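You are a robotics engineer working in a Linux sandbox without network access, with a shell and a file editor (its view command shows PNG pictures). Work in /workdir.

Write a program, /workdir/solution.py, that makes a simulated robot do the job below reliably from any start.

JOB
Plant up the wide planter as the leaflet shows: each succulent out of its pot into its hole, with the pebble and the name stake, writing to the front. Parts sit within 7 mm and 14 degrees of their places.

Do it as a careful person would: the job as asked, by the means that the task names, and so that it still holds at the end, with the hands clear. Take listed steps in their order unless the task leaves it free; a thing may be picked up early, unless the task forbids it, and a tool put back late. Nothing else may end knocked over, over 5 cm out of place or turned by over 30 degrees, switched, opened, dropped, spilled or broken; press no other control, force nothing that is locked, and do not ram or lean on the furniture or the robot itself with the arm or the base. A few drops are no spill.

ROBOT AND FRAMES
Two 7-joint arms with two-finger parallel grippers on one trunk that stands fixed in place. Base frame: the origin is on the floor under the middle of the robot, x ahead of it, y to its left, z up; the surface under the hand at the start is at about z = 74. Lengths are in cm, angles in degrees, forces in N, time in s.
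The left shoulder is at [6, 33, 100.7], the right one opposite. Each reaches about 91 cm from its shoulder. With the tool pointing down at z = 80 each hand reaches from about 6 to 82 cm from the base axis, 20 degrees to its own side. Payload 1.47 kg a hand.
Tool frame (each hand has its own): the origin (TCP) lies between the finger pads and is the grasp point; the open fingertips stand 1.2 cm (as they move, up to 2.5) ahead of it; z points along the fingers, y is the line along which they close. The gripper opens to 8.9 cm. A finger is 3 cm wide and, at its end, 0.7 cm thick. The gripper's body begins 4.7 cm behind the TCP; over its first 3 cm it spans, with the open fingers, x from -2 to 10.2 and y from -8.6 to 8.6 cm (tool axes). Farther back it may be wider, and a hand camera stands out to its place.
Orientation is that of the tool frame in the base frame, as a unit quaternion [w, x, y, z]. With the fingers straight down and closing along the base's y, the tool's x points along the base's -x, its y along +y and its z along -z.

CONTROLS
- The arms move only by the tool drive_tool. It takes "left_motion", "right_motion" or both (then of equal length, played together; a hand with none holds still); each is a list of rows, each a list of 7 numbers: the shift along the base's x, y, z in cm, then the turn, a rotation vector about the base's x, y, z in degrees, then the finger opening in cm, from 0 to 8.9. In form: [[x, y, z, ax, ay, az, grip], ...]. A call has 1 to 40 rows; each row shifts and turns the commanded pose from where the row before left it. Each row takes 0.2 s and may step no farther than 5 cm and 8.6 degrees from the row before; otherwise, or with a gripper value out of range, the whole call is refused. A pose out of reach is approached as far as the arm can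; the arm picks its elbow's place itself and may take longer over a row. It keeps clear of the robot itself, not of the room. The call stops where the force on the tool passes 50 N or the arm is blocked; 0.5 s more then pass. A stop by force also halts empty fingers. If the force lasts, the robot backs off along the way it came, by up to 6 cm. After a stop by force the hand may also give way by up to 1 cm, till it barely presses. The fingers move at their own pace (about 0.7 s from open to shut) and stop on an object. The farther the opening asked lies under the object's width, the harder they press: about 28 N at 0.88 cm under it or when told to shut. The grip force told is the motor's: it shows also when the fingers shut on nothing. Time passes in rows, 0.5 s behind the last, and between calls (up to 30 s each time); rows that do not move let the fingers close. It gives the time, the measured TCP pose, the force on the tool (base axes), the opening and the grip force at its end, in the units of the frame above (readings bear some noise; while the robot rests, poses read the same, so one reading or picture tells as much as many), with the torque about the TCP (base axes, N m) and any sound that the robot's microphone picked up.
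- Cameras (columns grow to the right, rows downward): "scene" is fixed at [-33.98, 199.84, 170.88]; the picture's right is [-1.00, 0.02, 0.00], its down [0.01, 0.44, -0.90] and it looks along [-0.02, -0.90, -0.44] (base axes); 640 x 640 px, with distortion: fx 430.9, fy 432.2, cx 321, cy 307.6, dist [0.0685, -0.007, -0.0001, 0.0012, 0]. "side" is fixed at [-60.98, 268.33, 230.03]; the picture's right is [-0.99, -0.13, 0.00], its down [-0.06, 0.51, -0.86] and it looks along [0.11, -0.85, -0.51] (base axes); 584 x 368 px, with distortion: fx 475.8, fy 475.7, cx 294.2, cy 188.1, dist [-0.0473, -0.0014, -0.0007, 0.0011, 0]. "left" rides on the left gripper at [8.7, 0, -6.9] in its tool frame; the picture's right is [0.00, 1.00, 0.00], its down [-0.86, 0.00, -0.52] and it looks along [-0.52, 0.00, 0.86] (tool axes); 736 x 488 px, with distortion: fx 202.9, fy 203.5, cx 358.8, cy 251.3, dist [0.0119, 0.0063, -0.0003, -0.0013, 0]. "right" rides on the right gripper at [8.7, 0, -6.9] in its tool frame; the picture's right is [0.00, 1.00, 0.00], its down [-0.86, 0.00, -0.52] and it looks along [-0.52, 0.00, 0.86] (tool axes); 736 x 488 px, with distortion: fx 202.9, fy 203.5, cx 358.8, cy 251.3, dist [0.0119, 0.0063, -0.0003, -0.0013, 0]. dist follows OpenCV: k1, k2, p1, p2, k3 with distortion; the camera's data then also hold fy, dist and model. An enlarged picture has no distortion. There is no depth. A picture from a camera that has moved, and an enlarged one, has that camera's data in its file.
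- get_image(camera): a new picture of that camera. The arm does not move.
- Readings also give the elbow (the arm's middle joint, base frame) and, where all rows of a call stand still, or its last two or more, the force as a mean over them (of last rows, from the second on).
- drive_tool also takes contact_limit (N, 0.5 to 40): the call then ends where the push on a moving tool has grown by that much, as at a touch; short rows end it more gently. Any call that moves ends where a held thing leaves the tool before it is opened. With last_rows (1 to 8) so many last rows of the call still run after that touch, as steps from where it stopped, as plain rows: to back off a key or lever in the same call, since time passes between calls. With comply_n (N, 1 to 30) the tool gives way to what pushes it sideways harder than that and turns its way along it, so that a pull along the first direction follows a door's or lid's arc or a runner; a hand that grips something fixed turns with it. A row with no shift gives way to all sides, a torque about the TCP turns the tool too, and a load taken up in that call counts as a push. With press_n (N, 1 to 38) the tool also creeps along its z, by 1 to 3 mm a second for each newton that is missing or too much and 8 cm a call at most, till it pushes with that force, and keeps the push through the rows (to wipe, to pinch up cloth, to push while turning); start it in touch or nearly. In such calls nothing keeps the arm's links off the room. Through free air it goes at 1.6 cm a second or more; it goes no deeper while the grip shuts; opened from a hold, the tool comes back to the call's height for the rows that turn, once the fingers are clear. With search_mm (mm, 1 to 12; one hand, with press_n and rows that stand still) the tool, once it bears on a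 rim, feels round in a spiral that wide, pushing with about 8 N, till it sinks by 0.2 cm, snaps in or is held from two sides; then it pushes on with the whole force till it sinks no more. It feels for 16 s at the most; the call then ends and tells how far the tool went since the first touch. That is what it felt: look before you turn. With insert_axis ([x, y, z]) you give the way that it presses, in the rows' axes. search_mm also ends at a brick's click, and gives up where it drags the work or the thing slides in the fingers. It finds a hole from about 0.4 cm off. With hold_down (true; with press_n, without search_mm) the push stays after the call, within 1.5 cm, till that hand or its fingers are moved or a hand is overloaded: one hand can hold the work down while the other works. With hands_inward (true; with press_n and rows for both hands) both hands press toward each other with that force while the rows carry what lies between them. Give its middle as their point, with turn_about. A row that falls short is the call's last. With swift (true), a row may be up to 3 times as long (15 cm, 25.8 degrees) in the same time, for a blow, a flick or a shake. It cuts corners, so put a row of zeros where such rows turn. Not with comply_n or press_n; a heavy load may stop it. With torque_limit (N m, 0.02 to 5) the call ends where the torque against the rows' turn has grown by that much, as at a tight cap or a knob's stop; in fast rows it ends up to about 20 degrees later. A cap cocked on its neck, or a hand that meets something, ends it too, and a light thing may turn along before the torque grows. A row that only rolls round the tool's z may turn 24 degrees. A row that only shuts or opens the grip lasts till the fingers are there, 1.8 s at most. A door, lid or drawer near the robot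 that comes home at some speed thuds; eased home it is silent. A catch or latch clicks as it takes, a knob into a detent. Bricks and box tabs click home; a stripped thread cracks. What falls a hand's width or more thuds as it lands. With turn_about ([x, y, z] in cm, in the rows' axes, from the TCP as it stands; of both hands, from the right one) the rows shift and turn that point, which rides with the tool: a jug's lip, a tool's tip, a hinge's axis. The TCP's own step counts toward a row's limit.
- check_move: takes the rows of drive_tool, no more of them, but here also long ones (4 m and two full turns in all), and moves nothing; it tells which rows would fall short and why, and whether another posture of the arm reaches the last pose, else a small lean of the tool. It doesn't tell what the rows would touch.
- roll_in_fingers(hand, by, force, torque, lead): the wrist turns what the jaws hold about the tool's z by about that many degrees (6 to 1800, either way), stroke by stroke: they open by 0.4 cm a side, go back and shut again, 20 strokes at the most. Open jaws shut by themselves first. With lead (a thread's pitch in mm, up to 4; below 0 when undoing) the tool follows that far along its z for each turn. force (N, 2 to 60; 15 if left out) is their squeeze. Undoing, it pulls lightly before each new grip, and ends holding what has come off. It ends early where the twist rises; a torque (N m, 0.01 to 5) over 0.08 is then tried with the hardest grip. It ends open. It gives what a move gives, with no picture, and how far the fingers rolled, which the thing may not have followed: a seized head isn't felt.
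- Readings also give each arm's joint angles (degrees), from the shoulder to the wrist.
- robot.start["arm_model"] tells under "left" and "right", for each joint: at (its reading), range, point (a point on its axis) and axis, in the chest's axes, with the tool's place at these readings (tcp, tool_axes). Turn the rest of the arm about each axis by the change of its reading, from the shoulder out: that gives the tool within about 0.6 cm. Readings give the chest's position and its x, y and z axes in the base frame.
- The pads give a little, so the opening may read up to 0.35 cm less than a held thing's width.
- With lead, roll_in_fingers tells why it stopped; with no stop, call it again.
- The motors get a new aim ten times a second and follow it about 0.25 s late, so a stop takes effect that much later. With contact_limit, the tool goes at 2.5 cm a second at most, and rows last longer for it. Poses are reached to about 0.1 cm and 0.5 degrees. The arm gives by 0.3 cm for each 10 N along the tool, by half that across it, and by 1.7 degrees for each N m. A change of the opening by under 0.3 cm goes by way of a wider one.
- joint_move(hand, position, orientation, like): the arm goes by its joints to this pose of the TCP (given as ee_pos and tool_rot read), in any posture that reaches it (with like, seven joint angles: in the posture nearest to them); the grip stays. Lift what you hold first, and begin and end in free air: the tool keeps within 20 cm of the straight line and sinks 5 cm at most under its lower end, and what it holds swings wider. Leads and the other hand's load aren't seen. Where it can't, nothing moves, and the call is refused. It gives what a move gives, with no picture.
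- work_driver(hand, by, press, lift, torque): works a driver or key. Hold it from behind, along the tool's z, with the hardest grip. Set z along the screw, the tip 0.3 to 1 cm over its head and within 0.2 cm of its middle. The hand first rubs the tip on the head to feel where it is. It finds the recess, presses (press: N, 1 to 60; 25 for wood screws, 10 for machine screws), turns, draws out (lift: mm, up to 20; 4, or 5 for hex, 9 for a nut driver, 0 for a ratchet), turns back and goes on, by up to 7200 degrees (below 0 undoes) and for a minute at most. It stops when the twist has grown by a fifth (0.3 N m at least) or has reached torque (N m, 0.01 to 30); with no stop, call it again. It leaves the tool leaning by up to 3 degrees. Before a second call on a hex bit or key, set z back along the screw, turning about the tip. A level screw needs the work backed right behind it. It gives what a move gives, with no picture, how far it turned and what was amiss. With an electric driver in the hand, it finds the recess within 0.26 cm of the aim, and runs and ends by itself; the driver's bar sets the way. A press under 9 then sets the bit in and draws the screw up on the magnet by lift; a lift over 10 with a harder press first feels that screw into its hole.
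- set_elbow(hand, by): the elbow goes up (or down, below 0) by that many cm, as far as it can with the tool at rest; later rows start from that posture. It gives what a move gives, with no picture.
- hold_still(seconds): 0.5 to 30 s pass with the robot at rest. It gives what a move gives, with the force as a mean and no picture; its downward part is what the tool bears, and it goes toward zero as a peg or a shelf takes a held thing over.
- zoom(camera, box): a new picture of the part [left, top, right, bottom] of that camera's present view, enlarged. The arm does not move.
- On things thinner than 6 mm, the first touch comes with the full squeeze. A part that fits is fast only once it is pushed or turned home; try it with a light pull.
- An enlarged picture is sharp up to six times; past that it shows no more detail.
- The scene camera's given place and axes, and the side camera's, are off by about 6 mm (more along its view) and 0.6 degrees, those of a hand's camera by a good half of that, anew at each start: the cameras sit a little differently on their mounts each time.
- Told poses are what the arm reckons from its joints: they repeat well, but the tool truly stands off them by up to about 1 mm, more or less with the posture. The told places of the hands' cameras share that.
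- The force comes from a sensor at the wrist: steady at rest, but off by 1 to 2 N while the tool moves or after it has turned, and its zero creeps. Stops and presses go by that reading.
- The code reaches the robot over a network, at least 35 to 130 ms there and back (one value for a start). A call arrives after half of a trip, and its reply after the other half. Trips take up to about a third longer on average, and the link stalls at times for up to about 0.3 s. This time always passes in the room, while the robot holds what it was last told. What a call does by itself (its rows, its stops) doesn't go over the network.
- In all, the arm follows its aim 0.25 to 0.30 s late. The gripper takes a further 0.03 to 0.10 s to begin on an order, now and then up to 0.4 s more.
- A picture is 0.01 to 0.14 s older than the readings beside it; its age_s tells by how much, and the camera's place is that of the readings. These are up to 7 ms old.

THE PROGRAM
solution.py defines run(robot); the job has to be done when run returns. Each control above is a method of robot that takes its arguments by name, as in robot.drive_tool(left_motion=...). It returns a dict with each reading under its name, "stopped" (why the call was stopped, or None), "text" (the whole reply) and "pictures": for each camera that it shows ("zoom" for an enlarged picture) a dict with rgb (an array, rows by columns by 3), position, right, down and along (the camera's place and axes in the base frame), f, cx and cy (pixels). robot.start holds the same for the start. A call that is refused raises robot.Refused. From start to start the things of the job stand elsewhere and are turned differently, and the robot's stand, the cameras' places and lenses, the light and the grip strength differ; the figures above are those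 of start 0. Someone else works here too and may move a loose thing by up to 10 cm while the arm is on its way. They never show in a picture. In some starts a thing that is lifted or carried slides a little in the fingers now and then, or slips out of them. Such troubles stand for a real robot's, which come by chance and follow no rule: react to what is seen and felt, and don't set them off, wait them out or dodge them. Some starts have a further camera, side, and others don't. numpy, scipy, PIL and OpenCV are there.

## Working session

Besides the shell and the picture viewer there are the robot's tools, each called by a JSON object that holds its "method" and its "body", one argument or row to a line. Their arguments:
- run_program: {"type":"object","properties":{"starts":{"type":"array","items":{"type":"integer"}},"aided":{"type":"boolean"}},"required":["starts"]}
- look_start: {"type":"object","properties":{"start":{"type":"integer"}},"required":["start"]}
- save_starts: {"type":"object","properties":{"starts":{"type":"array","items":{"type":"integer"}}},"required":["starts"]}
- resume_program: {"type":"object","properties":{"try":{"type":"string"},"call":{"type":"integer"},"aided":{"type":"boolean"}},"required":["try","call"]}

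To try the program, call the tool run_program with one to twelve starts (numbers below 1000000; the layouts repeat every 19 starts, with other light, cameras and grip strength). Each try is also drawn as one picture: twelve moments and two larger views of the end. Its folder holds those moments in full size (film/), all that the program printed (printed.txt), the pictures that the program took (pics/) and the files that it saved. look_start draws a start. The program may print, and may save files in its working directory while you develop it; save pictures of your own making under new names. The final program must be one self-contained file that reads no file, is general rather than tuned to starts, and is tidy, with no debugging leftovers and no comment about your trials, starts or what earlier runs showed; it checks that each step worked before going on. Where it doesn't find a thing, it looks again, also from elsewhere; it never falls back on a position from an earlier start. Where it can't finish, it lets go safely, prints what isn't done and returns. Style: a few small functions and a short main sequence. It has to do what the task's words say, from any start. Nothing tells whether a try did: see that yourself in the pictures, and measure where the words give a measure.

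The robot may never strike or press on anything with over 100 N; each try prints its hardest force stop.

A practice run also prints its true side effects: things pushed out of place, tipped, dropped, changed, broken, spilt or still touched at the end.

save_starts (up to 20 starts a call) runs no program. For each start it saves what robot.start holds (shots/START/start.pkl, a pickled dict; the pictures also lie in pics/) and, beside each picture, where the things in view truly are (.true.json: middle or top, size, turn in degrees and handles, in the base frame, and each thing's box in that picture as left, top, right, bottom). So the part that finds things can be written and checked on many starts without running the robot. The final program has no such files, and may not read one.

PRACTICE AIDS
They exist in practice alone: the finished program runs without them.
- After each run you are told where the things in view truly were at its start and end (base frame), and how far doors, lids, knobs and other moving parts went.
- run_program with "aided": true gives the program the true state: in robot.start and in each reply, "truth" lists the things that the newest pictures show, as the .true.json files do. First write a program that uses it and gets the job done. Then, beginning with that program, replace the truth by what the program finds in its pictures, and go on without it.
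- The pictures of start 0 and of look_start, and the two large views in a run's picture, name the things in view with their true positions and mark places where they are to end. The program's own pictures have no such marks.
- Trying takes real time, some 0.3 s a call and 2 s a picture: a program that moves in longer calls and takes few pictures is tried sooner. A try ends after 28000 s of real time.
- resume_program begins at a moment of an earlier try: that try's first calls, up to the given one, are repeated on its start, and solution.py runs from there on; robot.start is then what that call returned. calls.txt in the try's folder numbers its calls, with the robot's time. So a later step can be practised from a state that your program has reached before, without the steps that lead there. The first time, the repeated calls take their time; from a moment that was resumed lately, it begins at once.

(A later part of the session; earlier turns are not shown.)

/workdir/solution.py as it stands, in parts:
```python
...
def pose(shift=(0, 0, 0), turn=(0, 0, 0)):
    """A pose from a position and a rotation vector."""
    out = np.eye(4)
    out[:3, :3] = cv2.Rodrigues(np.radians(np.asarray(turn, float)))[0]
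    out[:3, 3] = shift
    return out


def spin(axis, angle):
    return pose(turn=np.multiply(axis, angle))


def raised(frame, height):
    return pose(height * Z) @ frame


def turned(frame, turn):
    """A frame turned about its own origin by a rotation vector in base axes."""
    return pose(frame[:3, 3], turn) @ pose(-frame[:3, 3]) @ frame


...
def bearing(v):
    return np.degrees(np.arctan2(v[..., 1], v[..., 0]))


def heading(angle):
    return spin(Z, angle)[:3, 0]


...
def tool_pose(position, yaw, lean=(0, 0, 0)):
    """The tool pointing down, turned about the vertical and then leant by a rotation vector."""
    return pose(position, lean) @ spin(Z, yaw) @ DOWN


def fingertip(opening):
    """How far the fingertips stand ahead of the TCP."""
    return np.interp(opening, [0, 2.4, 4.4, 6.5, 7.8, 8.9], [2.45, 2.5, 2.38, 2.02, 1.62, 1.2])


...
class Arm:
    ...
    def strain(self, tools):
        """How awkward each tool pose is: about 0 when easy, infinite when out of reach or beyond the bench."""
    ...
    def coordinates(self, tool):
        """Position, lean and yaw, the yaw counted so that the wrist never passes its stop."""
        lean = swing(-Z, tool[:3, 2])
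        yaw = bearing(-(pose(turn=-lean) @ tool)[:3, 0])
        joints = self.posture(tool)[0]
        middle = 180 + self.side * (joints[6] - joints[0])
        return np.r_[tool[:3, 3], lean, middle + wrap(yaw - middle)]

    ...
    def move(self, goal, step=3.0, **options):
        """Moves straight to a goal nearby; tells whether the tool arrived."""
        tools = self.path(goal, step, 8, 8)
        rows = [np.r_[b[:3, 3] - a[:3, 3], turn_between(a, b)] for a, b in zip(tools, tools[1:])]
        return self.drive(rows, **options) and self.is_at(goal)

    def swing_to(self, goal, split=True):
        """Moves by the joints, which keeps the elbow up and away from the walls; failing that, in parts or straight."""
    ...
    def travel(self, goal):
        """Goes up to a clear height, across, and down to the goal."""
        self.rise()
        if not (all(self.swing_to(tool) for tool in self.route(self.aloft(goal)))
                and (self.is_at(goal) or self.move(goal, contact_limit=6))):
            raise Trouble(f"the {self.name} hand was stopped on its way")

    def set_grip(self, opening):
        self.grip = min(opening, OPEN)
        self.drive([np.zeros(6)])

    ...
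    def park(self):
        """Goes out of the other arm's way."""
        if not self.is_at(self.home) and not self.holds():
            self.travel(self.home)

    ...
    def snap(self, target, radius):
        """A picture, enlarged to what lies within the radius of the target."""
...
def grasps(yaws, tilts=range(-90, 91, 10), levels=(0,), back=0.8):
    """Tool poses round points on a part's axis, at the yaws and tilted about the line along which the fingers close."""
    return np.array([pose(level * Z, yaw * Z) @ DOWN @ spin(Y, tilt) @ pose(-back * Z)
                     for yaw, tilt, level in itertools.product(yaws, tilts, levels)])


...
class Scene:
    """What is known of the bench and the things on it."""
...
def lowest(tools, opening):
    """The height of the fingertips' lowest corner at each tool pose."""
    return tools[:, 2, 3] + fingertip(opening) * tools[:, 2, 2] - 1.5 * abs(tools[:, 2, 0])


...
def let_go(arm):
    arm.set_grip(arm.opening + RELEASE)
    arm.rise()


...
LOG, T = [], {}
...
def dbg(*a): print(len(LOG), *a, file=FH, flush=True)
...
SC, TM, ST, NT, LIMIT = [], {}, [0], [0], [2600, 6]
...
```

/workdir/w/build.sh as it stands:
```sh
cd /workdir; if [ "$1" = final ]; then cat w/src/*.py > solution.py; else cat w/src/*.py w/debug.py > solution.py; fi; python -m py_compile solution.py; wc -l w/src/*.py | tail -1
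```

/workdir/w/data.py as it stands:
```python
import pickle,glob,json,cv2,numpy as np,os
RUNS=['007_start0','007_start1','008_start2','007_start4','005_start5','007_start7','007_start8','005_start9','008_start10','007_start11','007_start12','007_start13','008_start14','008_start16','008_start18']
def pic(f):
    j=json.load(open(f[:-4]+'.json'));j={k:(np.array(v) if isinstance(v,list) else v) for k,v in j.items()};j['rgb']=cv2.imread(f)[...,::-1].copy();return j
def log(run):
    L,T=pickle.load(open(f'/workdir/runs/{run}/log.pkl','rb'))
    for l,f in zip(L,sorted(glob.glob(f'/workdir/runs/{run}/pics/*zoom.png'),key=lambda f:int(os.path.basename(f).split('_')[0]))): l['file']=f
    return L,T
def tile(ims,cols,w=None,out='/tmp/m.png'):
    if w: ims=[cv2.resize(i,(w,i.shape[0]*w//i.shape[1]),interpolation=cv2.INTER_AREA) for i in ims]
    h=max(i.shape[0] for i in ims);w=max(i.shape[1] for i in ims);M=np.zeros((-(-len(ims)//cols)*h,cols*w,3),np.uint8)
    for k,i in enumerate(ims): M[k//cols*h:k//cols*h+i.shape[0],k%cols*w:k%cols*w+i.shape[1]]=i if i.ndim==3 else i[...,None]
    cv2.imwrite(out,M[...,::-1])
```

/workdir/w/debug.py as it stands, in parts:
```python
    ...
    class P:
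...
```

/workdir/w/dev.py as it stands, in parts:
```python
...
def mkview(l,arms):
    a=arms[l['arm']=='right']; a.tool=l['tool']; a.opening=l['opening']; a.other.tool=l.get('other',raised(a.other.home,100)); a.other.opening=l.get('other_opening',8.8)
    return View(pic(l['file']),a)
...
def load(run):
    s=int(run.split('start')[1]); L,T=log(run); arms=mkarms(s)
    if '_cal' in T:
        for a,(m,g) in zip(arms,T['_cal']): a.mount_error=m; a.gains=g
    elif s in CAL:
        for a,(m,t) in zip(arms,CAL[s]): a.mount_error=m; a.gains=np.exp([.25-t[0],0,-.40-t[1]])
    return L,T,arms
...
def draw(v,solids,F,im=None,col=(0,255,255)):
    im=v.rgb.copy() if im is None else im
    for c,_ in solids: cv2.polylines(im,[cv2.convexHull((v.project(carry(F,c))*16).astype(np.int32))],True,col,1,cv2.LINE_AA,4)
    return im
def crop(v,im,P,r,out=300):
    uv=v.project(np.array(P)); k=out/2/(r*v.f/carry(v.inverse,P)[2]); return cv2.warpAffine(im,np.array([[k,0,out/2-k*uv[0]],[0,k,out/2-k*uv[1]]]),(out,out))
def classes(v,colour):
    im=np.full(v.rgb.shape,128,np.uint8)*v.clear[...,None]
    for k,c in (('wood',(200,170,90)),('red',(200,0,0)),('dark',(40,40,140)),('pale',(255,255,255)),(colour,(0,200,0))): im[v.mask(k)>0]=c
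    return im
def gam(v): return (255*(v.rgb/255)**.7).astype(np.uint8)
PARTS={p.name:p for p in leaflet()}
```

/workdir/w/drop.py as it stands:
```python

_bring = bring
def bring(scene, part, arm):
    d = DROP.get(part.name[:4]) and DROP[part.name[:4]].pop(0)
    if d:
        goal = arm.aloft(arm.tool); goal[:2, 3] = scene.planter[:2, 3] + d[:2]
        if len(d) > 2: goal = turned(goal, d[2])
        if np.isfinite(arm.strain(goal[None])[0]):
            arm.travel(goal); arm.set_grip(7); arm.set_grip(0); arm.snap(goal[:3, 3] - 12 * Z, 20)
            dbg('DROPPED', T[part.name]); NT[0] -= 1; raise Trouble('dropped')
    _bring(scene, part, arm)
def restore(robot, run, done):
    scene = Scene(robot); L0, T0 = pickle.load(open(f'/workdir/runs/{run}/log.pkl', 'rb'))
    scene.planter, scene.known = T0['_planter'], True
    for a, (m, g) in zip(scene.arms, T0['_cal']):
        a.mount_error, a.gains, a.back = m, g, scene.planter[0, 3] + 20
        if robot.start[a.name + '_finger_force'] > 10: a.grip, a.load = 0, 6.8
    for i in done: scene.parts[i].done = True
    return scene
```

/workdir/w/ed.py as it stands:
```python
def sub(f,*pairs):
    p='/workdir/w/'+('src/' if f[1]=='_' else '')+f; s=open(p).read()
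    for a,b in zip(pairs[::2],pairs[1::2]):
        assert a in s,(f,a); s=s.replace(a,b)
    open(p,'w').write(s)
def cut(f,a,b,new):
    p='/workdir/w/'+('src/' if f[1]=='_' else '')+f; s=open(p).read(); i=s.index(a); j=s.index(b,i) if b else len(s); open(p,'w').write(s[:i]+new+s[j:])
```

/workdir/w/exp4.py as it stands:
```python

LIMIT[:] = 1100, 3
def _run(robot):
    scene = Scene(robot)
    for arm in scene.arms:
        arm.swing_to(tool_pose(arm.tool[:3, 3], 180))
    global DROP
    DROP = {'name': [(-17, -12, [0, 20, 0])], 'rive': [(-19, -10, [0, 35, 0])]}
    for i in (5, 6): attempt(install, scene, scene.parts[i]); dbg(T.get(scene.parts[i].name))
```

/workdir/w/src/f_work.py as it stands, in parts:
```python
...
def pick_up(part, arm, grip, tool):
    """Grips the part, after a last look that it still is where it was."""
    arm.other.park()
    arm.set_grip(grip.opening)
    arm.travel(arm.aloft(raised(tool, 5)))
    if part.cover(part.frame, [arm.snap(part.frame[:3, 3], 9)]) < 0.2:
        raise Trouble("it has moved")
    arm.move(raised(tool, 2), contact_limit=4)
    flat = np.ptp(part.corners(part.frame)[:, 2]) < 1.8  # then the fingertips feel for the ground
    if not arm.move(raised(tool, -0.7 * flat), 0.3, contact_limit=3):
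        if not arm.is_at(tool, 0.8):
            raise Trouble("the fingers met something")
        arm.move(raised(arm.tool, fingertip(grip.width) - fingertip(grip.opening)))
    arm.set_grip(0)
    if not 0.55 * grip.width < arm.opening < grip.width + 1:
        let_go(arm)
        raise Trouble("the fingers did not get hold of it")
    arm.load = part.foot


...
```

{"method": "run_program", "body": {
  "starts": [3],
  "aided": true
}}

```text
start 3: the program crashed; ended at 389 s after 194 calls; force stops 0; side effects: none; picture: runs/028_start3/film.png
truly, at the start (base frame, cm): white ghost plant middle [64.5, 41.4, 79.4], turned -94.0 degrees; coppertone sedum middle [70.8, 27.7, 78.2], turned 47.0 degrees; purple aeonium middle [45.1, 38.7, 78.2], turned -23.0 degrees; dwarf aloe middle [54.9, 32.8, 79.8], turned -94.0 degrees; pink echeveria middle [45.5, -26.5, 78.2], turned -127.0 degrees; blue chalk senecio middle [60.9, -36.3, 78.5], turned 134.0 degrees; golden sedum middle [50.0, -35.4, 78.2], turned -144.0 degrees; name stake middle [55.9, -30.2, 79.7], turned -89.0 degrees; river pebble middle [55.5, -23.7, 76.0], turned -89.0 degrees; golden sedum nursery pot middle [55.3, -15.2, 77.8], turned -89.0 degrees; three-pot board middle [59.9, -22.1, 75.7], turned -89.0 degrees; blue chalk senecio nursery pot middle [64.5, -24.0, 77.8], turned -89.0 degrees; pink echeveria nursery pot middle [64.3, -15.0, 77.8], turned -89.0 degrees; purple aeonium nursery pot middle [55.5, 41.8, 77.8], turned -94.0 degrees
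truly, at the end (base frame, cm): white ghost plant middle [64.5, 41.4, 79.4], turned -94.0 degrees; coppertone sedum middle [70.8, 27.7, 78.2], turned 47.0 degrees; purple aeonium middle [45.1, 38.7, 78.2], turned -23.0 degrees; dwarf aloe middle [54.9, 32.8, 79.8], turned -94.0 degrees; pink echeveria middle [45.5, -26.5, 78.2], turned -127.0 degrees; blue chalk senecio middle [60.9, -36.3, 78.5], turned 134.0 degrees; golden sedum middle [50.0, -35.4, 78.2], turned -144.0 degrees; name stake middle [37.1, -9.4, 74.1], turned 30.0 degrees; river pebble middle [55.5, -23.7, 76.0], turned -89.0 degrees; golden sedum nursery pot middle [55.3, -15.2, 77.8], turned -89.0 degrees; three-pot board middle [59.9, -22.1, 75.7], turned -89.0 degrees; pink echeveria nursery pot middle [64.3, -15.0, 77.8], turned -89.0 degrees; blue chalk senecio nursery pot middle [64.5, -24.0, 77.8], turned -89.0 degrees; wide planter middle [59.5, 8.5, 77.9], turned -90.0 degrees; purple aeonium nursery pot middle [55.5, 41.8, 77.8], turned -94.0 degrees; dwarf aloe nursery pot middle [54.9, 32.8, 77.8], turned -94.0 degrees
name stake: dropped
name stake: the fingers met something
name stake: the fingers did not get hold of it
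name stake: the fingers did not get hold of it
name stake: the right hand was stopped on its way up
Traceback (most recent call last):
  File "solution.py", line 1198, in run
    try: _run(P())
         ~~~~^^^^^
  File "solution.py", line 1231, in _run
    for i in (5, 6): attempt(install, scene, scene.parts[i]); dbg(T.get(scene.parts[i].name))
                     ~~~~~~~^^^^^^^^^^^^^^^^^^^^^^^^^^^^^^^^
  File "solution.py", line 1105, in attempt
    step(*arguments)
    ~~~~^^^^^^^^^^^^
  File "solution.py", line 1083, in install
    free_hands(scene, part)
    ~~~~~~~~~~^^^^^^^^^^^^^
  File "solution.py", line 1075, in free_hands
    let_go(arm)
    ~~~~~~^^^^^
  File "solution.py", line 984, in let_go
    arm.set_grip(arm.opening + RELEASE)
    ~~~~~~~~~~~~^^^^^^^^^^^^^^^^^^^^^^^
  File "solution.py", line 1139, in g
    try: r = f(*a, **k)
             ~^^^^^^^^^
  File "solution.py", line 305, in set_grip
    self.drive([np.zeros(6)])
    ~~~~~~~~~~^^^^^^^^^^^^^^^
  File "solution.py", line 267, in drive
    if self.read(self.robot.drive_tool(**{self.name + "_motion": motion}, **options))["stopped"]:
                 ~~~~~~~~~~~~~~~~~~~~~^^^^^^^^^^^^^^^^^^^^^^^^^^^^^^^^^^^^^^^^^^^^^^
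  File "solution.py", line 1182, in f
    if time.time() - t0 > LIMIT[0] or NT[0] > LIMIT[1]: raise SystemError('abort')
                                                        ^^^^^^^^^^^^^^^^^^^^^^^^^^
SystemError: abort
```

```bash
cd /workdir/w; cat ../runs/028*/dbg.txt | sed -e 's/  */ /g'| cut -c1-170
```

```text
6 survey ends [np.float64(69.5), np.float64(-52.01)] [array([0.99, 1. , 0.93]), array([0.95, 1. , 0.97])]
14 rim 0.95
14 planter [59.46 8.56] -0.27 [59.5, 8.5, 77.9]
 like 0.6 like 0.618 NAME S not at [64.5 41.5 83. ] 1.8
 like 0.1 like 1.6 like 1.622 writing 0.0258
22 NAME S [ 56.1 -30.3 83.3] err [-0.05 -0.09 -0.08] tilt 3/3 yaw 1 1.8
22 grasp right 4.4 [ 55.7 -30.3 84.3 0.4 -26.6 0. 181.7] [1.71]
 cover 0.88 23 gripped 4.41
23 gripped 0.0
24 DROPPED {'name': 'name stake', 'centre': [49.4, -7.8, 74.1], 'size': [4.4, 0.3, 9.6], 'yaw': 86.0, 'tilt': 90, 'foot_top_z': [74.0, 74.3]}
24 PRINT name stake: dropped
 like 8.2 like 8.228 writing -0.0580
28 NAME S [53. -8. 74.] err [-0.03 0.04 -0.04] tilt 90/90 yaw -101 1.8
28 grasp left 1.2 [ 47. -7.6 76.5 -0.6 0.2 0. 176.6] [0.32]
 cover 0.89 29 stop drive_tool 3 [47.07, -7.65, 76.58] : touch 
29 gripped 1.33
29 goal [ 36.1 7.4 76.9 -0.1 0.1 0. 240. ] [10.77]
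29 stop drive_tool 3 [36.06, 7.4, 76.59] ): touch 
 like 4.6 like 4.6 like 4.633 writing 0.1803
33 NAME S [39.1 12.6 74.2] err [ 0.11 -0.16 0.18] tilt 91/90 yaw -145 1.8
33 grasp left 4.4 [ 39.4 13. 76.9 -26.9 15.1 0. 239.5] [4.54]
 cover 0.93 34 stop drive_tool 3 [39.33, 12.93, 77.83] : touch 
34 PRINT name stake: the fingers met something
 like 5.4 like 5.4 like -0.0 like 5.438 writing -0.2137
38 NAME S [39.1 12.6 74.3] err [ 0.11 -0.16 0.23] tilt 91/90 yaw -141 1.8
38 grasp right 1.2 [ 36.1 7.4 76.6 -1.4 -0.2 0. 239.8] [0.08]
 cover 0.88 39 stop drive_tool 3 [36.09, 7.46, 76.59] ): touch 
39 gripped 0.0
39 PRINT name stake: the fingers did not get hold of it
 like 5.0 like 5.0 like 5.043 writing -0.1977
43 NAME S [38.9 12.8 74.3] err [ 0.04 -0.09 0.18] tilt 90/90 yaw -146 1.8
43 grasp left 4.4 [ 39.1 13.1 77. -26.4 14.9 0. 240.2] [4.54]
 cover 0.91 44 stop drive_tool 3 [39.09, 13.12, 77.72] : touch 
44 gripped 0.0
44 PRINT name stake: the fingers did not get hold of it
 like 5.3 like 5.3 like 5.348 writing -0.2090
48 NAME S [38.9 12.7 74.3] err [ 0.06 -0.15 0.25] tilt 91/90 yaw -178 1.8
48 grasp right 1.2 [ 35.9 7.5 76.6 -1.2 0.6 0. 239.5] [0.06]
 cover 0.87 49 stop drive_tool 3 [35.86, 7.54, 76.57] ): touch 
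49 gripped 1.33
49 goal [ 36. -7.4 76.6 -0.2 -0.1 0. 120. ] [12.91]
49 stop drive_tool 3 [36.02, -7.41, 76.6] d): touch 
 like 5.1 like 5.1 like 5.153 writing -0.2278
53 NAME S [ 39. -12.7 74.1] err [ 0. 0.02 -0. ] tilt 90/90 yaw -57 1.8
53 grasp right 4.4 [ 39.3 -13.2 76.8 34.6 19.9 -0. 299.9] [2.42]
 cover 0.88 54 stop drive_tool 3 [39.36, -13.14, 76.57] ): touch 
54 gripped 4.41
54 stop drive_tool None [39.31, -13.12, 84.62] ): the held thing left the tool 
54 PRINT name stake: the right hand was stopped on its way up
54 real 476 cpu 69 {'joint_move': (83, array([183., 217.])), 'zoom': (54, array([66., 0.])), 'drive_tool': (39, array([87., 92.])), 'drive_toolc': (18, array([72., 80.]))
54 elbow {'joint_move': (np.float64(-56.2), 0, array([ 63., -26., -34., 117., -14., 85., -147.])), 'q3': 34.5, 'drive_tool': (np.float64(-51.8), 49, array([ 24., -33., 0.
```

```bash
cd /workdir/w; cat > exp5.py <<'E'

LIMIT[:] = 900, 9
def _run(robot):
    scene = Scene(robot); arm = scene.arms[1]; part = scene.parts[5]
    for a in scene.arms: a.swing_to(tool_pose(a.tool[:3, 3], 180))
    arm.other.park()
    t = T[part.name]; c = np.array(t['centre'])
    arm.set_grip(6); tool = pose(c + 3.65 * Z) @ grasps([180], [-40])[0]
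    if tool[0, 2] < 0: tool = pose(c + 3.65 * Z) @ grasps([180], [40])[0]
    arm.travel(tool); arm.set_grip(0); arm.load = 8.5
    F = pose([46, -10, 74.15], 180 * Z) @ spin(Y, -90)
    G = np.linalg.inv(pose(c + 3.65 * Z)) @ tool
    g = raised(F, 2) @ G; dbg(arm.coordinates(g), arm.strain(g[None]))
    arm.travel(g); let_go(arm)
    for lean, dz, force in [(40, 0.06, 0), (40, -0.15, 0), (-40, -0.15, 0), (0, -0.15, 0), (40, -0.15, 4.0), (-45, -0.25, 0), (25, -0.15, 0), (-40, 0.06, 0), (50, -0.15, 0)]:
        arm.travel(tool_pose([43, -10, 94], 180)); arm.snap(np.array([43, -10, 74]), 20); t = T[part.name]
        up = heading(t['yaw'] + 90); up *= np.sign(up[0]); head = np.array(t['centre']) + 3.65 * up
        tool = pose([*head[:2], 74.15], bearing(up) * Z) @ grasps([180], [lean])[0]; tool = raised(tool, 74 - lowest(tool[None], 6)[0])
        arm.set_grip(6); arm.travel(raised(tool, 1.5)); arm.move(raised(tool, -0.7), 0.3, contact_limit=3); f0 = arm.force[2]
        arm.move(raised(arm.tool, 0.27 * -tool[2, 2] + dz)); arm.set_grip(force); f1 = arm.force[2]; z = arm.tool[2, 3]
        ok = arm.move(raised(arm.tool, 10), 1.5); arm.snap(arm.tool[:3, 3], 30)
        dbg('TRY', lean, dz, force, f0, f1, ok, arm.opening, T[part.name]['centre'], T[part.name]['tilt'])
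        if arm.opening > 4.2:
            here = arm.tool; arm.swing_to(pose([-3, -15, 8]) @ turned(here, [0, 0, 40])); arm.swing_to(here); arm.snap(arm.tool[:3, 3], 30)
            dbg('   after', arm.opening, T[part.name]['centre'], T[part.name]['tilt'])
            arm.move(raised(here, -9.4), 1.5)
        arm.set_grip(6)
E
sh build.sh; cat exp5.py >> ../solution.py
```

```text
 1123 total
```

{"method": "run_program", "body": {
  "starts": [5],
  "aided": true
}}

```text
start 5: the program crashed; ended at 28 s after 13 calls; force stops 0; side effects: bowl label is still touched; picture: runs/029_start5/film.png
truly, at the start (base frame, cm): white ghost plant middle [63.8, 41.4, 79.4], turned -88.0 degrees; coppertone sedum middle [45.2, 35.2, 78.2], turned -56.0 degrees; purple aeonium middle [71.3, 40.3, 78.2], turned 112.0 degrees; dwarf aloe middle [49.9, 22.5, 76.2], turned -107.0 degrees; pink echeveria middle [44.5, -36.7, 76.2], turned 30.0 degrees; blue chalk senecio middle [61.3, -37.0, 78.5], turned -104.0 degrees; golden sedum middle [55.6, -7.5, 78.6], turned 98.0 degrees; name stake middle [55.2, -29.5, 79.7], turned -90.0 degrees; river pebble middle [55.9, -24.4, 76.0], turned 167.0 degrees; dwarf aloe nursery pot middle [55.3, 31.9, 77.8], turned -88.0 degrees; golden sedum nursery pot middle [55.0, -14.5, 77.8], turned -90.0 degrees; wide planter middle [59.5, 8.5, 77.9], turned -90.0 degrees; purple aeonium nursery pot middle [54.9, 40.9, 77.8], turned -88.0 degrees; three-pot board middle [59.5, -21.5, 75.7], turned -90.0 degrees; pink echeveria nursery pot middle [64.0, -14.5, 77.8], turned -90.0 degrees; blue chalk senecio nursery pot middle [64.0, -23.5, 77.8], turned -90.0 degrees
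truly, at the end (base frame, cm): white ghost plant middle [63.8, 41.4, 79.4], turned -88.0 degrees; coppertone sedum middle [45.2, 35.2, 78.2], turned -56.0 degrees; purple aeonium middle [71.3, 40.3, 78.2], turned 112.0 degrees; dwarf aloe middle [49.9, 22.5, 76.2], turned -107.0 degrees; pink echeveria middle [44.5, -36.7, 76.2], turned 30.0 degrees; blue chalk senecio middle [61.3, -37.0, 78.5], turned -104.0 degrees; golden sedum middle [55.6, -7.5, 78.6], turned 98.0 degrees; name stake middle [46.9, -17.1, 95.2], turned 163.0 degrees; river pebble middle [55.9, -24.4, 76.0], turned 167.0 degrees; golden sedum nursery pot middle [55.0, -14.5, 77.8], turned -90.0 degrees; pink echeveria nursery pot middle [64.0, -14.5, 77.8], turned -90.0 degrees; three-pot board middle [59.5, -21.5, 75.7], turned -90.0 degrees; blue chalk senecio nursery pot middle [64.0, -23.5, 77.8], turned -90.0 degrees; wide planter middle [59.5, 8.5, 77.9], turned -90.0 degrees; purple aeonium nursery pot middle [54.9, 40.9, 77.8], turned -88.0 degrees; dwarf aloe nursery pot middle [55.3, 31.9, 77.8], turned -88.0 degrees
Traceback (most recent call last):
  File "solution.py", line 1198, in run
    try: _run(P())
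         ~~~~^^^^^
  File "solution.py", line 1217, in _run
    arm.travel(g); let_go(arm)
    ~~~~~~~~~~^^^
  File "solution.py", line 301, in travel
    raise Trouble(f"the {self.name} hand was stopped on its way")
<run_path>.Trouble: the right hand was stopped on its way
```

```bash
cd /workdir/w; cat ../runs/029*/dbg.txt | sed -e 's/  */ /g'| cut -c1-170
```

```text
0 gripped 4.39
0 [ 46.61 -10. 75.64 0. 130. -0. 360. ] [inf]
0 REFUSED joint_move it found no way there; nothing moved
0 REFUSED joint_move it found no way there; nothing moved
0 stop drive_tool None [49.91, -18.39, 97.96] ['s far as the arm can: row 4 (row 4: the arm is stretched; short by 0.5 cm and 5.0 degrees)']
0 real 37 cpu 1 {'joint_move': (6, array([20., 17.])), 'drive_tool': (4, array([10., 7.])), 'drive_toolc': (1, array([5., 4.]))}
0 elbow {'joint_move': (np.float64(-53.7), 0, array([ 59., -21., -31., 116., -11., 82., -149.])), 'q3': 128.9, 'drive_tool': (np.float64(-49.0), 0, array([ 23., -18., -1.
```

```bash
cd /workdir/w; sed -i 's/    g = raised(F, 2) @ G;/    g = tool_pose([43, -10, 80], 180, [0, 25, 0]);/' exp5.py; sh build.sh; cat exp5.py >> ../solution.py
```

```text
 1123 total
```

{"method": "run_program", "body": {
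  "starts": [5],
  "aided": true
}}

```text
start 5: the program crashed; ended at 113 s after 50 calls; force stops 0; side effects: bowl gold is still touched; picture: runs/030_start5/film.png
truly, at the start (base frame, cm): white ghost plant middle [63.8, 41.4, 79.4], turned -88.0 degrees; coppertone sedum middle [45.2, 35.2, 78.2], turned -56.0 degrees; purple aeonium middle [71.3, 40.3, 78.2], turned 112.0 degrees; dwarf aloe middle [49.9, 22.5, 76.2], turned -107.0 degrees; pink echeveria middle [44.5, -36.7, 76.2], turned 30.0 degrees; blue chalk senecio middle [61.3, -37.0, 78.5], turned -104.0 degrees; golden sedum middle [55.6, -7.5, 78.6], turned 98.0 degrees; name stake middle [55.2, -29.5, 79.7], turned -90.0 degrees; river pebble middle [55.9, -24.4, 76.0], turned 167.0 degrees; dwarf aloe nursery pot middle [55.3, 31.9, 77.8], turned -88.0 degrees; golden sedum nursery pot middle [55.0, -14.5, 77.8], turned -90.0 degrees; wide planter middle [59.5, 8.5, 77.9], turned -90.0 degrees; purple aeonium nursery pot middle [54.9, 40.9, 77.8], turned -88.0 degrees; three-pot board middle [59.5, -21.5, 75.7], turned -90.0 degrees; pink echeveria nursery pot middle [64.0, -14.5, 77.8], turned -90.0 degrees; blue chalk senecio nursery pot middle [64.0, -23.5, 77.8], turned -90.0 degrees
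truly, at the end (base frame, cm): white ghost plant middle [63.8, 41.4, 79.4], turned -88.0 degrees; coppertone sedum middle [45.2, 35.2, 78.2], turned -56.0 degrees; purple aeonium middle [71.3, 40.3, 78.2], turned 112.0 degrees; dwarf aloe middle [49.9, 22.5, 76.2], turned -107.0 degrees; pink echeveria middle [44.5, -36.7, 76.2], turned 30.0 degrees; blue chalk senecio middle [61.3, -37.0, 78.5], turned -104.0 degrees; golden sedum middle [55.6, -6.5, 78.3], turned 109.0 degrees; name stake middle [37.5, -10.2, 74.1], turned -88.0 degrees; river pebble middle [55.9, -24.4, 76.0], turned 167.0 degrees; golden sedum nursery pot middle [55.0, -14.5, 77.8], turned -90.0 degrees; three-pot board middle [59.5, -21.5, 75.7], turned -90.0 degrees; pink echeveria nursery pot middle [64.0, -14.5, 77.8], turned -90.0 degrees; wide planter middle [59.5, 8.5, 77.9], turned -90.0 degrees; blue chalk senecio nursery pot middle [64.0, -23.5, 77.8], turned -90.0 degrees; purple aeonium nursery pot middle [54.9, 40.9, 77.8], turned -88.0 degrees; dwarf aloe nursery pot middle [55.3, 31.9, 77.8], turned -88.0 degrees
Traceback (most recent call last):
  File "solution.py", line 1198, in run
    try: _run(P())
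         ~~~~^^^^^
  File "solution.py", line 1222, in _run
    arm.set_grip(6); arm.travel(raised(tool, 1.5)); arm.move(raised(tool, -0.7), 0.3, contact_limit=3); f0 = arm.force[2]
                     ~~~~~~~~~~^^^^^^^^^^^^^^^^^^^
  File "solution.py", line 301, in travel
    raise Trouble(f"the {self.name} hand was stopped on its way")
<run_path>.Trouble: the right hand was stopped on its way
```

```bash
cd /workdir/w; cat ../runs/030*/dbg.txt | sed -e 's/  */ /g'| cut -c1-170
```

```text
0 gripped 4.39
0 [ 43. -10. 80. 0. 25. -0. 180.] [0.]
1 stop drive_tool 3 [40.62, -9.98, 76.58] ): touch 
1 gripped 4.39
2 TRY 40 0.06 0 0.2 -0.1 True 4.39 [37.6, -10.1, 84.2] 90
3 after 4.39 [37.5, -10.0, 84.2] 90
4 stop drive_tool 3 [40.72, -10.07, 76.58] ): touch 
4 gripped 4.39
5 TRY 40 -0.15 0 0.9 4.3 True 4.39 [37.6, -10.2, 84.1] 90
6 after 4.39 [37.5, -10.2, 84.1] 91
7 stop drive_tool 6 [41.7, -10.14, 79.93] ): touch 
7 real 109 cpu 2 {'joint_move': (16, array([43., 46.])), 'drive_tool': (20, array([29., 33.])), 'drive_toolc': (7, array([27., 34.])), 'zoom': (7, array([10., 0.]))}
7 elbow {'joint_move': (np.float64(-53.7), 0, array([ 59., -21., -31., 116., -11., 82., -149.])), 'q3': 129.1, 'drive_tool': (np.float64(-49.1), 6, array([ 37., -20., 1.,
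```

```bash
cd /workdir/w; cat > e1.py <<'E'
from ed import *
sub('f_work.py','arm.move(raised(arm.tool, fingertip(grip.width) - fingertip(grip.opening)))','arm.move(raised(arm.tool, -0.1 if flat else 0.25))')
sub('exp4.py','(-17, -12,','(-22, -16,')
E
python e1.py; sh build.sh; cat drop.py exp4.py >> ../solution.py
```

```text
 1123 total
```

{"method": "run_program", "body": {
  "starts": [3],
  "aided": true
}}

```text
start 3: the program ran to its end; ended at 665 s after 382 calls; force stops 0; side effects: none; picture: runs/031_start3/film.png
truly, at the start (base frame, cm): white ghost plant middle [64.5, 41.4, 79.4], turned -94.0 degrees; coppertone sedum middle [70.8, 27.7, 78.2], turned 47.0 degrees; purple aeonium middle [45.1, 38.7, 78.2], turned -23.0 degrees; dwarf aloe middle [54.9, 32.8, 79.8], turned -94.0 degrees; pink echeveria middle [45.5, -26.5, 78.2], turned -127.0 degrees; blue chalk senecio middle [60.9, -36.3, 78.5], turned 134.0 degrees; golden sedum middle [50.0, -35.4, 78.2], turned -144.0 degrees; name stake middle [55.9, -30.2, 79.7], turned -89.0 degrees; river pebble middle [55.5, -23.7, 76.0], turned -89.0 degrees; golden sedum nursery pot middle [55.3, -15.2, 77.8], turned -89.0 degrees; three-pot board middle [59.9, -22.1, 75.7], turned -89.0 degrees; blue chalk senecio nursery pot middle [64.5, -24.0, 77.8], turned -89.0 degrees; pink echeveria nursery pot middle [64.3, -15.0, 77.8], turned -89.0 degrees; purple aeonium nursery pot middle [55.5, 41.8, 77.8], turned -94.0 degrees
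truly, at the end (base frame, cm): white ghost plant middle [64.5, 41.4, 79.4], turned -94.0 degrees; coppertone sedum middle [70.8, 27.7, 78.2], turned 47.0 degrees; purple aeonium middle [45.1, 38.7, 78.2], turned -23.0 degrees; dwarf aloe middle [54.9, 32.8, 79.8], turned -94.0 degrees; pink echeveria middle [45.5, -26.5, 78.2], turned -127.0 degrees; blue chalk senecio middle [60.9, -36.3, 78.5], turned 134.0 degrees; golden sedum middle [50.0, -35.4, 78.2], turned -144.0 degrees; name stake middle [69.9, 8.4, 82.4], turned -90.0 degrees; river pebble middle [48.8, 8.4, 81.2], turned 155.0 degrees; wide planter middle [59.5, 8.5, 77.9], turned -90.0 degrees; dwarf aloe nursery pot middle [54.9, 32.8, 77.8], turned -94.0 degrees; coppertone sedum nursery pot middle [63.9, 32.2, 77.8], turned -94.0 degrees; four-pot board middle [59.7, 37.0, 75.1], turned -94.0 degrees; golden sedum nursery pot middle [55.3, -15.2, 77.8], turned -89.0 degrees; purple aeonium nursery pot middle [55.5, 41.8, 77.8], turned -94.0 degrees; pink echeveria nursery pot middle [64.3, -15.0, 77.8], turned -89.0 degrees
name stake: dropped
name stake: it is nowhere to be seen
river pebble: dropped
```

```bash
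cd /workdir/w; cat ../runs/031*/dbg.txt | sed -e 's/  */ /g'| cut -c1-170
```

```text
6 survey ends [np.float64(69.5), np.float64(-52.01)] [array([0.99, 1. , 0.93]), array([0.95, 1. , 0.97])]
14 rim 0.94
14 planter [59.5 8.45] 0.28 [59.5, 8.5, 77.9]
 like 0.6 like 0.618 NAME S not at [64.5 41.5 83. ] 1.8
 like 0.2 like 1.6 like 1.622 writing 0.0276
22 NAME S [ 56. -30.3 83.4] err [-0.09 -0.1 0.04] tilt 3/3 yaw -0 1.8
22 grasp right 4.4 [ 55.6 -30.3 84.4 0.5 -27.1 0. 180.9] [1.77]
 cover 0.83 23 gripped 4.41
23 gripped 0.0
24 DROPPED {'name': 'name stake', 'centre': [47.2, -6.6, 74.1], 'size': [4.4, 0.3, 9.6], 'yaw': -99.0, 'tilt': 90, 'foot_top_z': [74.0, 74.3]}
24 PRINT name stake: dropped
 like 6.5 like 6.528 writing 0.2368
28 NAME S [50.7 -7.3 74.3] err [-0.07 -0.06 0.12] tilt 90/90 yaw -59 1.8
28 grasp right 1.2 [ 44.8 -6.3 76.6 -0.7 -0.3 0. 170.5] [0.12]
 cover 0.81 29 stop drive_tool 3 [44.86, -6.27, 76.58] d): touch 
29 gripped 1.33
29 goal [ 38.9 -12.6 76.8 -0.1 0.3 0. 300.4] [10.8]
29 stop drive_tool 3 [38.94, -12.57, 76.66] d): touch 
 like 5.3 like 5.3 like 5.333 writing -0.2519
33 NAME S [35.8 -7.4 74.2] err [-0.04 -0.07 0.13] tilt 90/90 yaw 138 1.8
33 grasp right 4.4 [ 35.6 -7. 76.9 -35.2 -20. 0. 300.3] [1.34]
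 cover 0.81 34 stop drive_tool 3 [35.62, -6.9, 76.63] d): touch 
34 gripped 4.41
34 goal [ 67.6 8.3 86.7 -0.1 -50.4 0. 179.9] [2.8]
35 rim 0.69
35 stop drive_tool 3 [67.59, 8.24, 89.73] ): touch 
35 stop drive_tool 3 [67.76, 8.3, 89.72] ): touch 
35 stop drive_tool 3 [67.35, 8.26, 89.74] ): touch 
35 stop drive_tool 3 [68.0, 8.33, 89.73] ): touch 
35 stop drive_tool 3 [67.23, 8.34, 86.74] d): touch 
35 insert True [-0.33 0.06 0.06] [0.1 0.5 0.9]
37 seated name s False [-0.81 -0.45 1.96] [0.73 0.83] [77.6, 87.2]
38 seated name s False [-0.61 -0.33 1.59] [0.73 0.92] [77.6, 87.2]
39 seated name s False [-0.45 -0.23 0.68] [0.79 0.93] [77.6, 87.2]
 like 0.8 like 0.839 NAME S not at [70.2 8.5 86.05] 1.8
45 survey ends [np.float64(78.0), np.float64(-52.01)] [array([0.99, 1. , 0.94]), array([0.95, 1. , 0.97])]
 like 0.6 like 0.649 NAME S not at [64. 40.5 84. ] 1.8
 like 0.0 like 0.053 NAME S not at [ 55.5 -23.5 77. ] 1.8
 like 0.0 like 0.0 like 0.0 like 0.057 NAME S not at [ 80.5 -14.5 80. ] 1.8
63 survey ends [np.float64(78.0), np.float64(-52.01)] [array([0.98, 1. , 0.95]), array([0.95, 1. , 0.97])]
 like 0.0 like 0.0 like 0.0 like 0.067 NAME S not at [66. 58. 78.] 1.8
67 REFUSED joint_move it found no way there; nothing moved
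67 REFUSED joint_move it found no way there; nothing moved
71 NAME S not at [24. 43.5 84. ] 1.8
 like 0.6 like 0.675 NAME S not at [65.5 43. 81. ] 1.8
 like 0.0 like 0.079 NAME S not at [ 55.5 -23.5 76. ] 1.8
85 survey ends [np.float64(78.0), np.float64(-52.01)] [array([0.99, 1. , 0.94]), array([0.95, 1. , 0.97])]
 like 0.1 like 0.189 NAME S not at [ 55.5 -23.5 76. ] 1.8
 like 0.6 like 0.6 like 0.693 NAME S not at [64.5 40.5 84. ] 1.8
 like 0.0 like -0.0 like 0.0 like 0.097 NAME S not at [ 80.5 -14. 79. ] 1.8
 like 0.0 like 0.0 like 0.0 like 0.0101 NAME S not at [80. -2. 81.] 1.8
 like 0.1 like 0.0 like 0.0 like 0.1105 NAME S not at [89. 2. 75.] 1.8
105 PRINT name stake: it is nowhere to be seen
107 seated name s False [-0.77 -0.39 1.84] [0.75 0.81] [77.6, 87.2]
108 seated name s False [-0.69 -0.39 1.56] [0.77 0.85] [77.6, 87.2]
109 seated name s True [-0.45 -0.25 0.27] [0.82 0.88] [77.6, 87.2]
109 writing 0.0081
109 {'name': 'name stake', 'centre': [69.9, 8.4, 82.4], 'size': [4.4, 0.3, 9.6], 'yaw': -90.0, 'tilt': 6, 'foot_top_z': [77.6, 87.2]}
 like 2.1 like 2.1113 RIVER [ 55.4 -23.8 76.1] err [-0.05 -0.06 0.1 ] tilt 0/0 yaw -1 1.8
113 grasp right 2.4 [ 55.8 -23.4 77.8 -0. 0. 0. 225. ] [0.02]
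 cover 0.88 114 gripped 2.39
114 gripped 0.0
115 DROPPED {'name': 'river pebble', 'centre': [37.2, -0.8, 75.1], 'size': [2.4, 2.4, 2.2], 'yaw': -168.0, 'tilt': 120, 'foot_top_z': [73.3, 76.8]}
115 PRINT river pebble: dropped
 like 2.6 like 2.6119 RIVER [37.2 -1. 75.1] err [ 0.04 -0.15 -0. ] tilt 119/120 yaw 8 1.8
119 grasp right 2.4 [ 37. -0.2 76.6 -64.8 -23.6 0. 110. ] [5.26]
 cover 0.83 120 gripped 2.36
120 goal [ 37.5 -8.3 75. -49.9 0.1 0. 270. ] [59.75]
120 stop drive_tool 3 [37.5, -8.28, 77.08] ): touch 
 like 2.4 like 2.4124 RIVER [37.8 -9.9 75.1] err [-0.01 0.01 0.01] tilt 0/0 yaw -7 1.8
124 grasp left 2.4 [ 37.4 -10.1 76.8 0. -0. 0. 30. ] [0.]
 cover 0.93 125 gripped 2.39
125 goal [ 49.4 8.4 83. 0. 0. -0. 179.8] [1.45]
126 rim 0.90
126 stop drive_tool 3 [49.43, 8.41, 83.16] : touch 
126 insert True [ 0.05 -0.02 0.2 ] [-0.4 -0.3 0.3]
128 seated river True [ 0.05 -0.13 0.2 ] [0.78] [80.1, 82.3]
128 {'name': 'river pebble', 'centre': [48.8, 8.4, 81.2], 'size': [2.4, 2.4, 2.2], 'yaw': 155.0, 'tilt': 0, 'foot_top_z': [80.1, 82.3]}
128 real 888 cpu 128 {'joint_move': (177, array([403., 479.])), 'zoom': (128, array([169., 0.])), 'drive_tool': (45, array([89., 94.])), 'drive_toolc': (30, array([102., 
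128 elbow {'joint_move': (np.float64(-56.2), 0, array([ 63., -26., -34., 117., -14., 85., -147.])), 'q3': 34.5, 'drive_tool': (np.float64(-52.2), 120, array([ 33., -30., 
```

```bash
cd /workdir/w; python - <<'E'
from dev import *
L,T,arms=load('031_start3'); ims=[]; P=PARTS['name stake']; seat=T['_planter']@P.seat
vs=[mkview(l,arms) for l in L[35:39]]
ims=[crop(v,draw(v,P.solids_seated,L[37]['F'],draw(v,P.solids_seated,seat,gam(v)),(255,0,0)),seat[:3,3],8,300) for v in vs]+[crop(v,classes(v,'pale'),seat[:3,3],8,300) for v in vs]
tile(ims,4)
E
```

```text
(no output)
```

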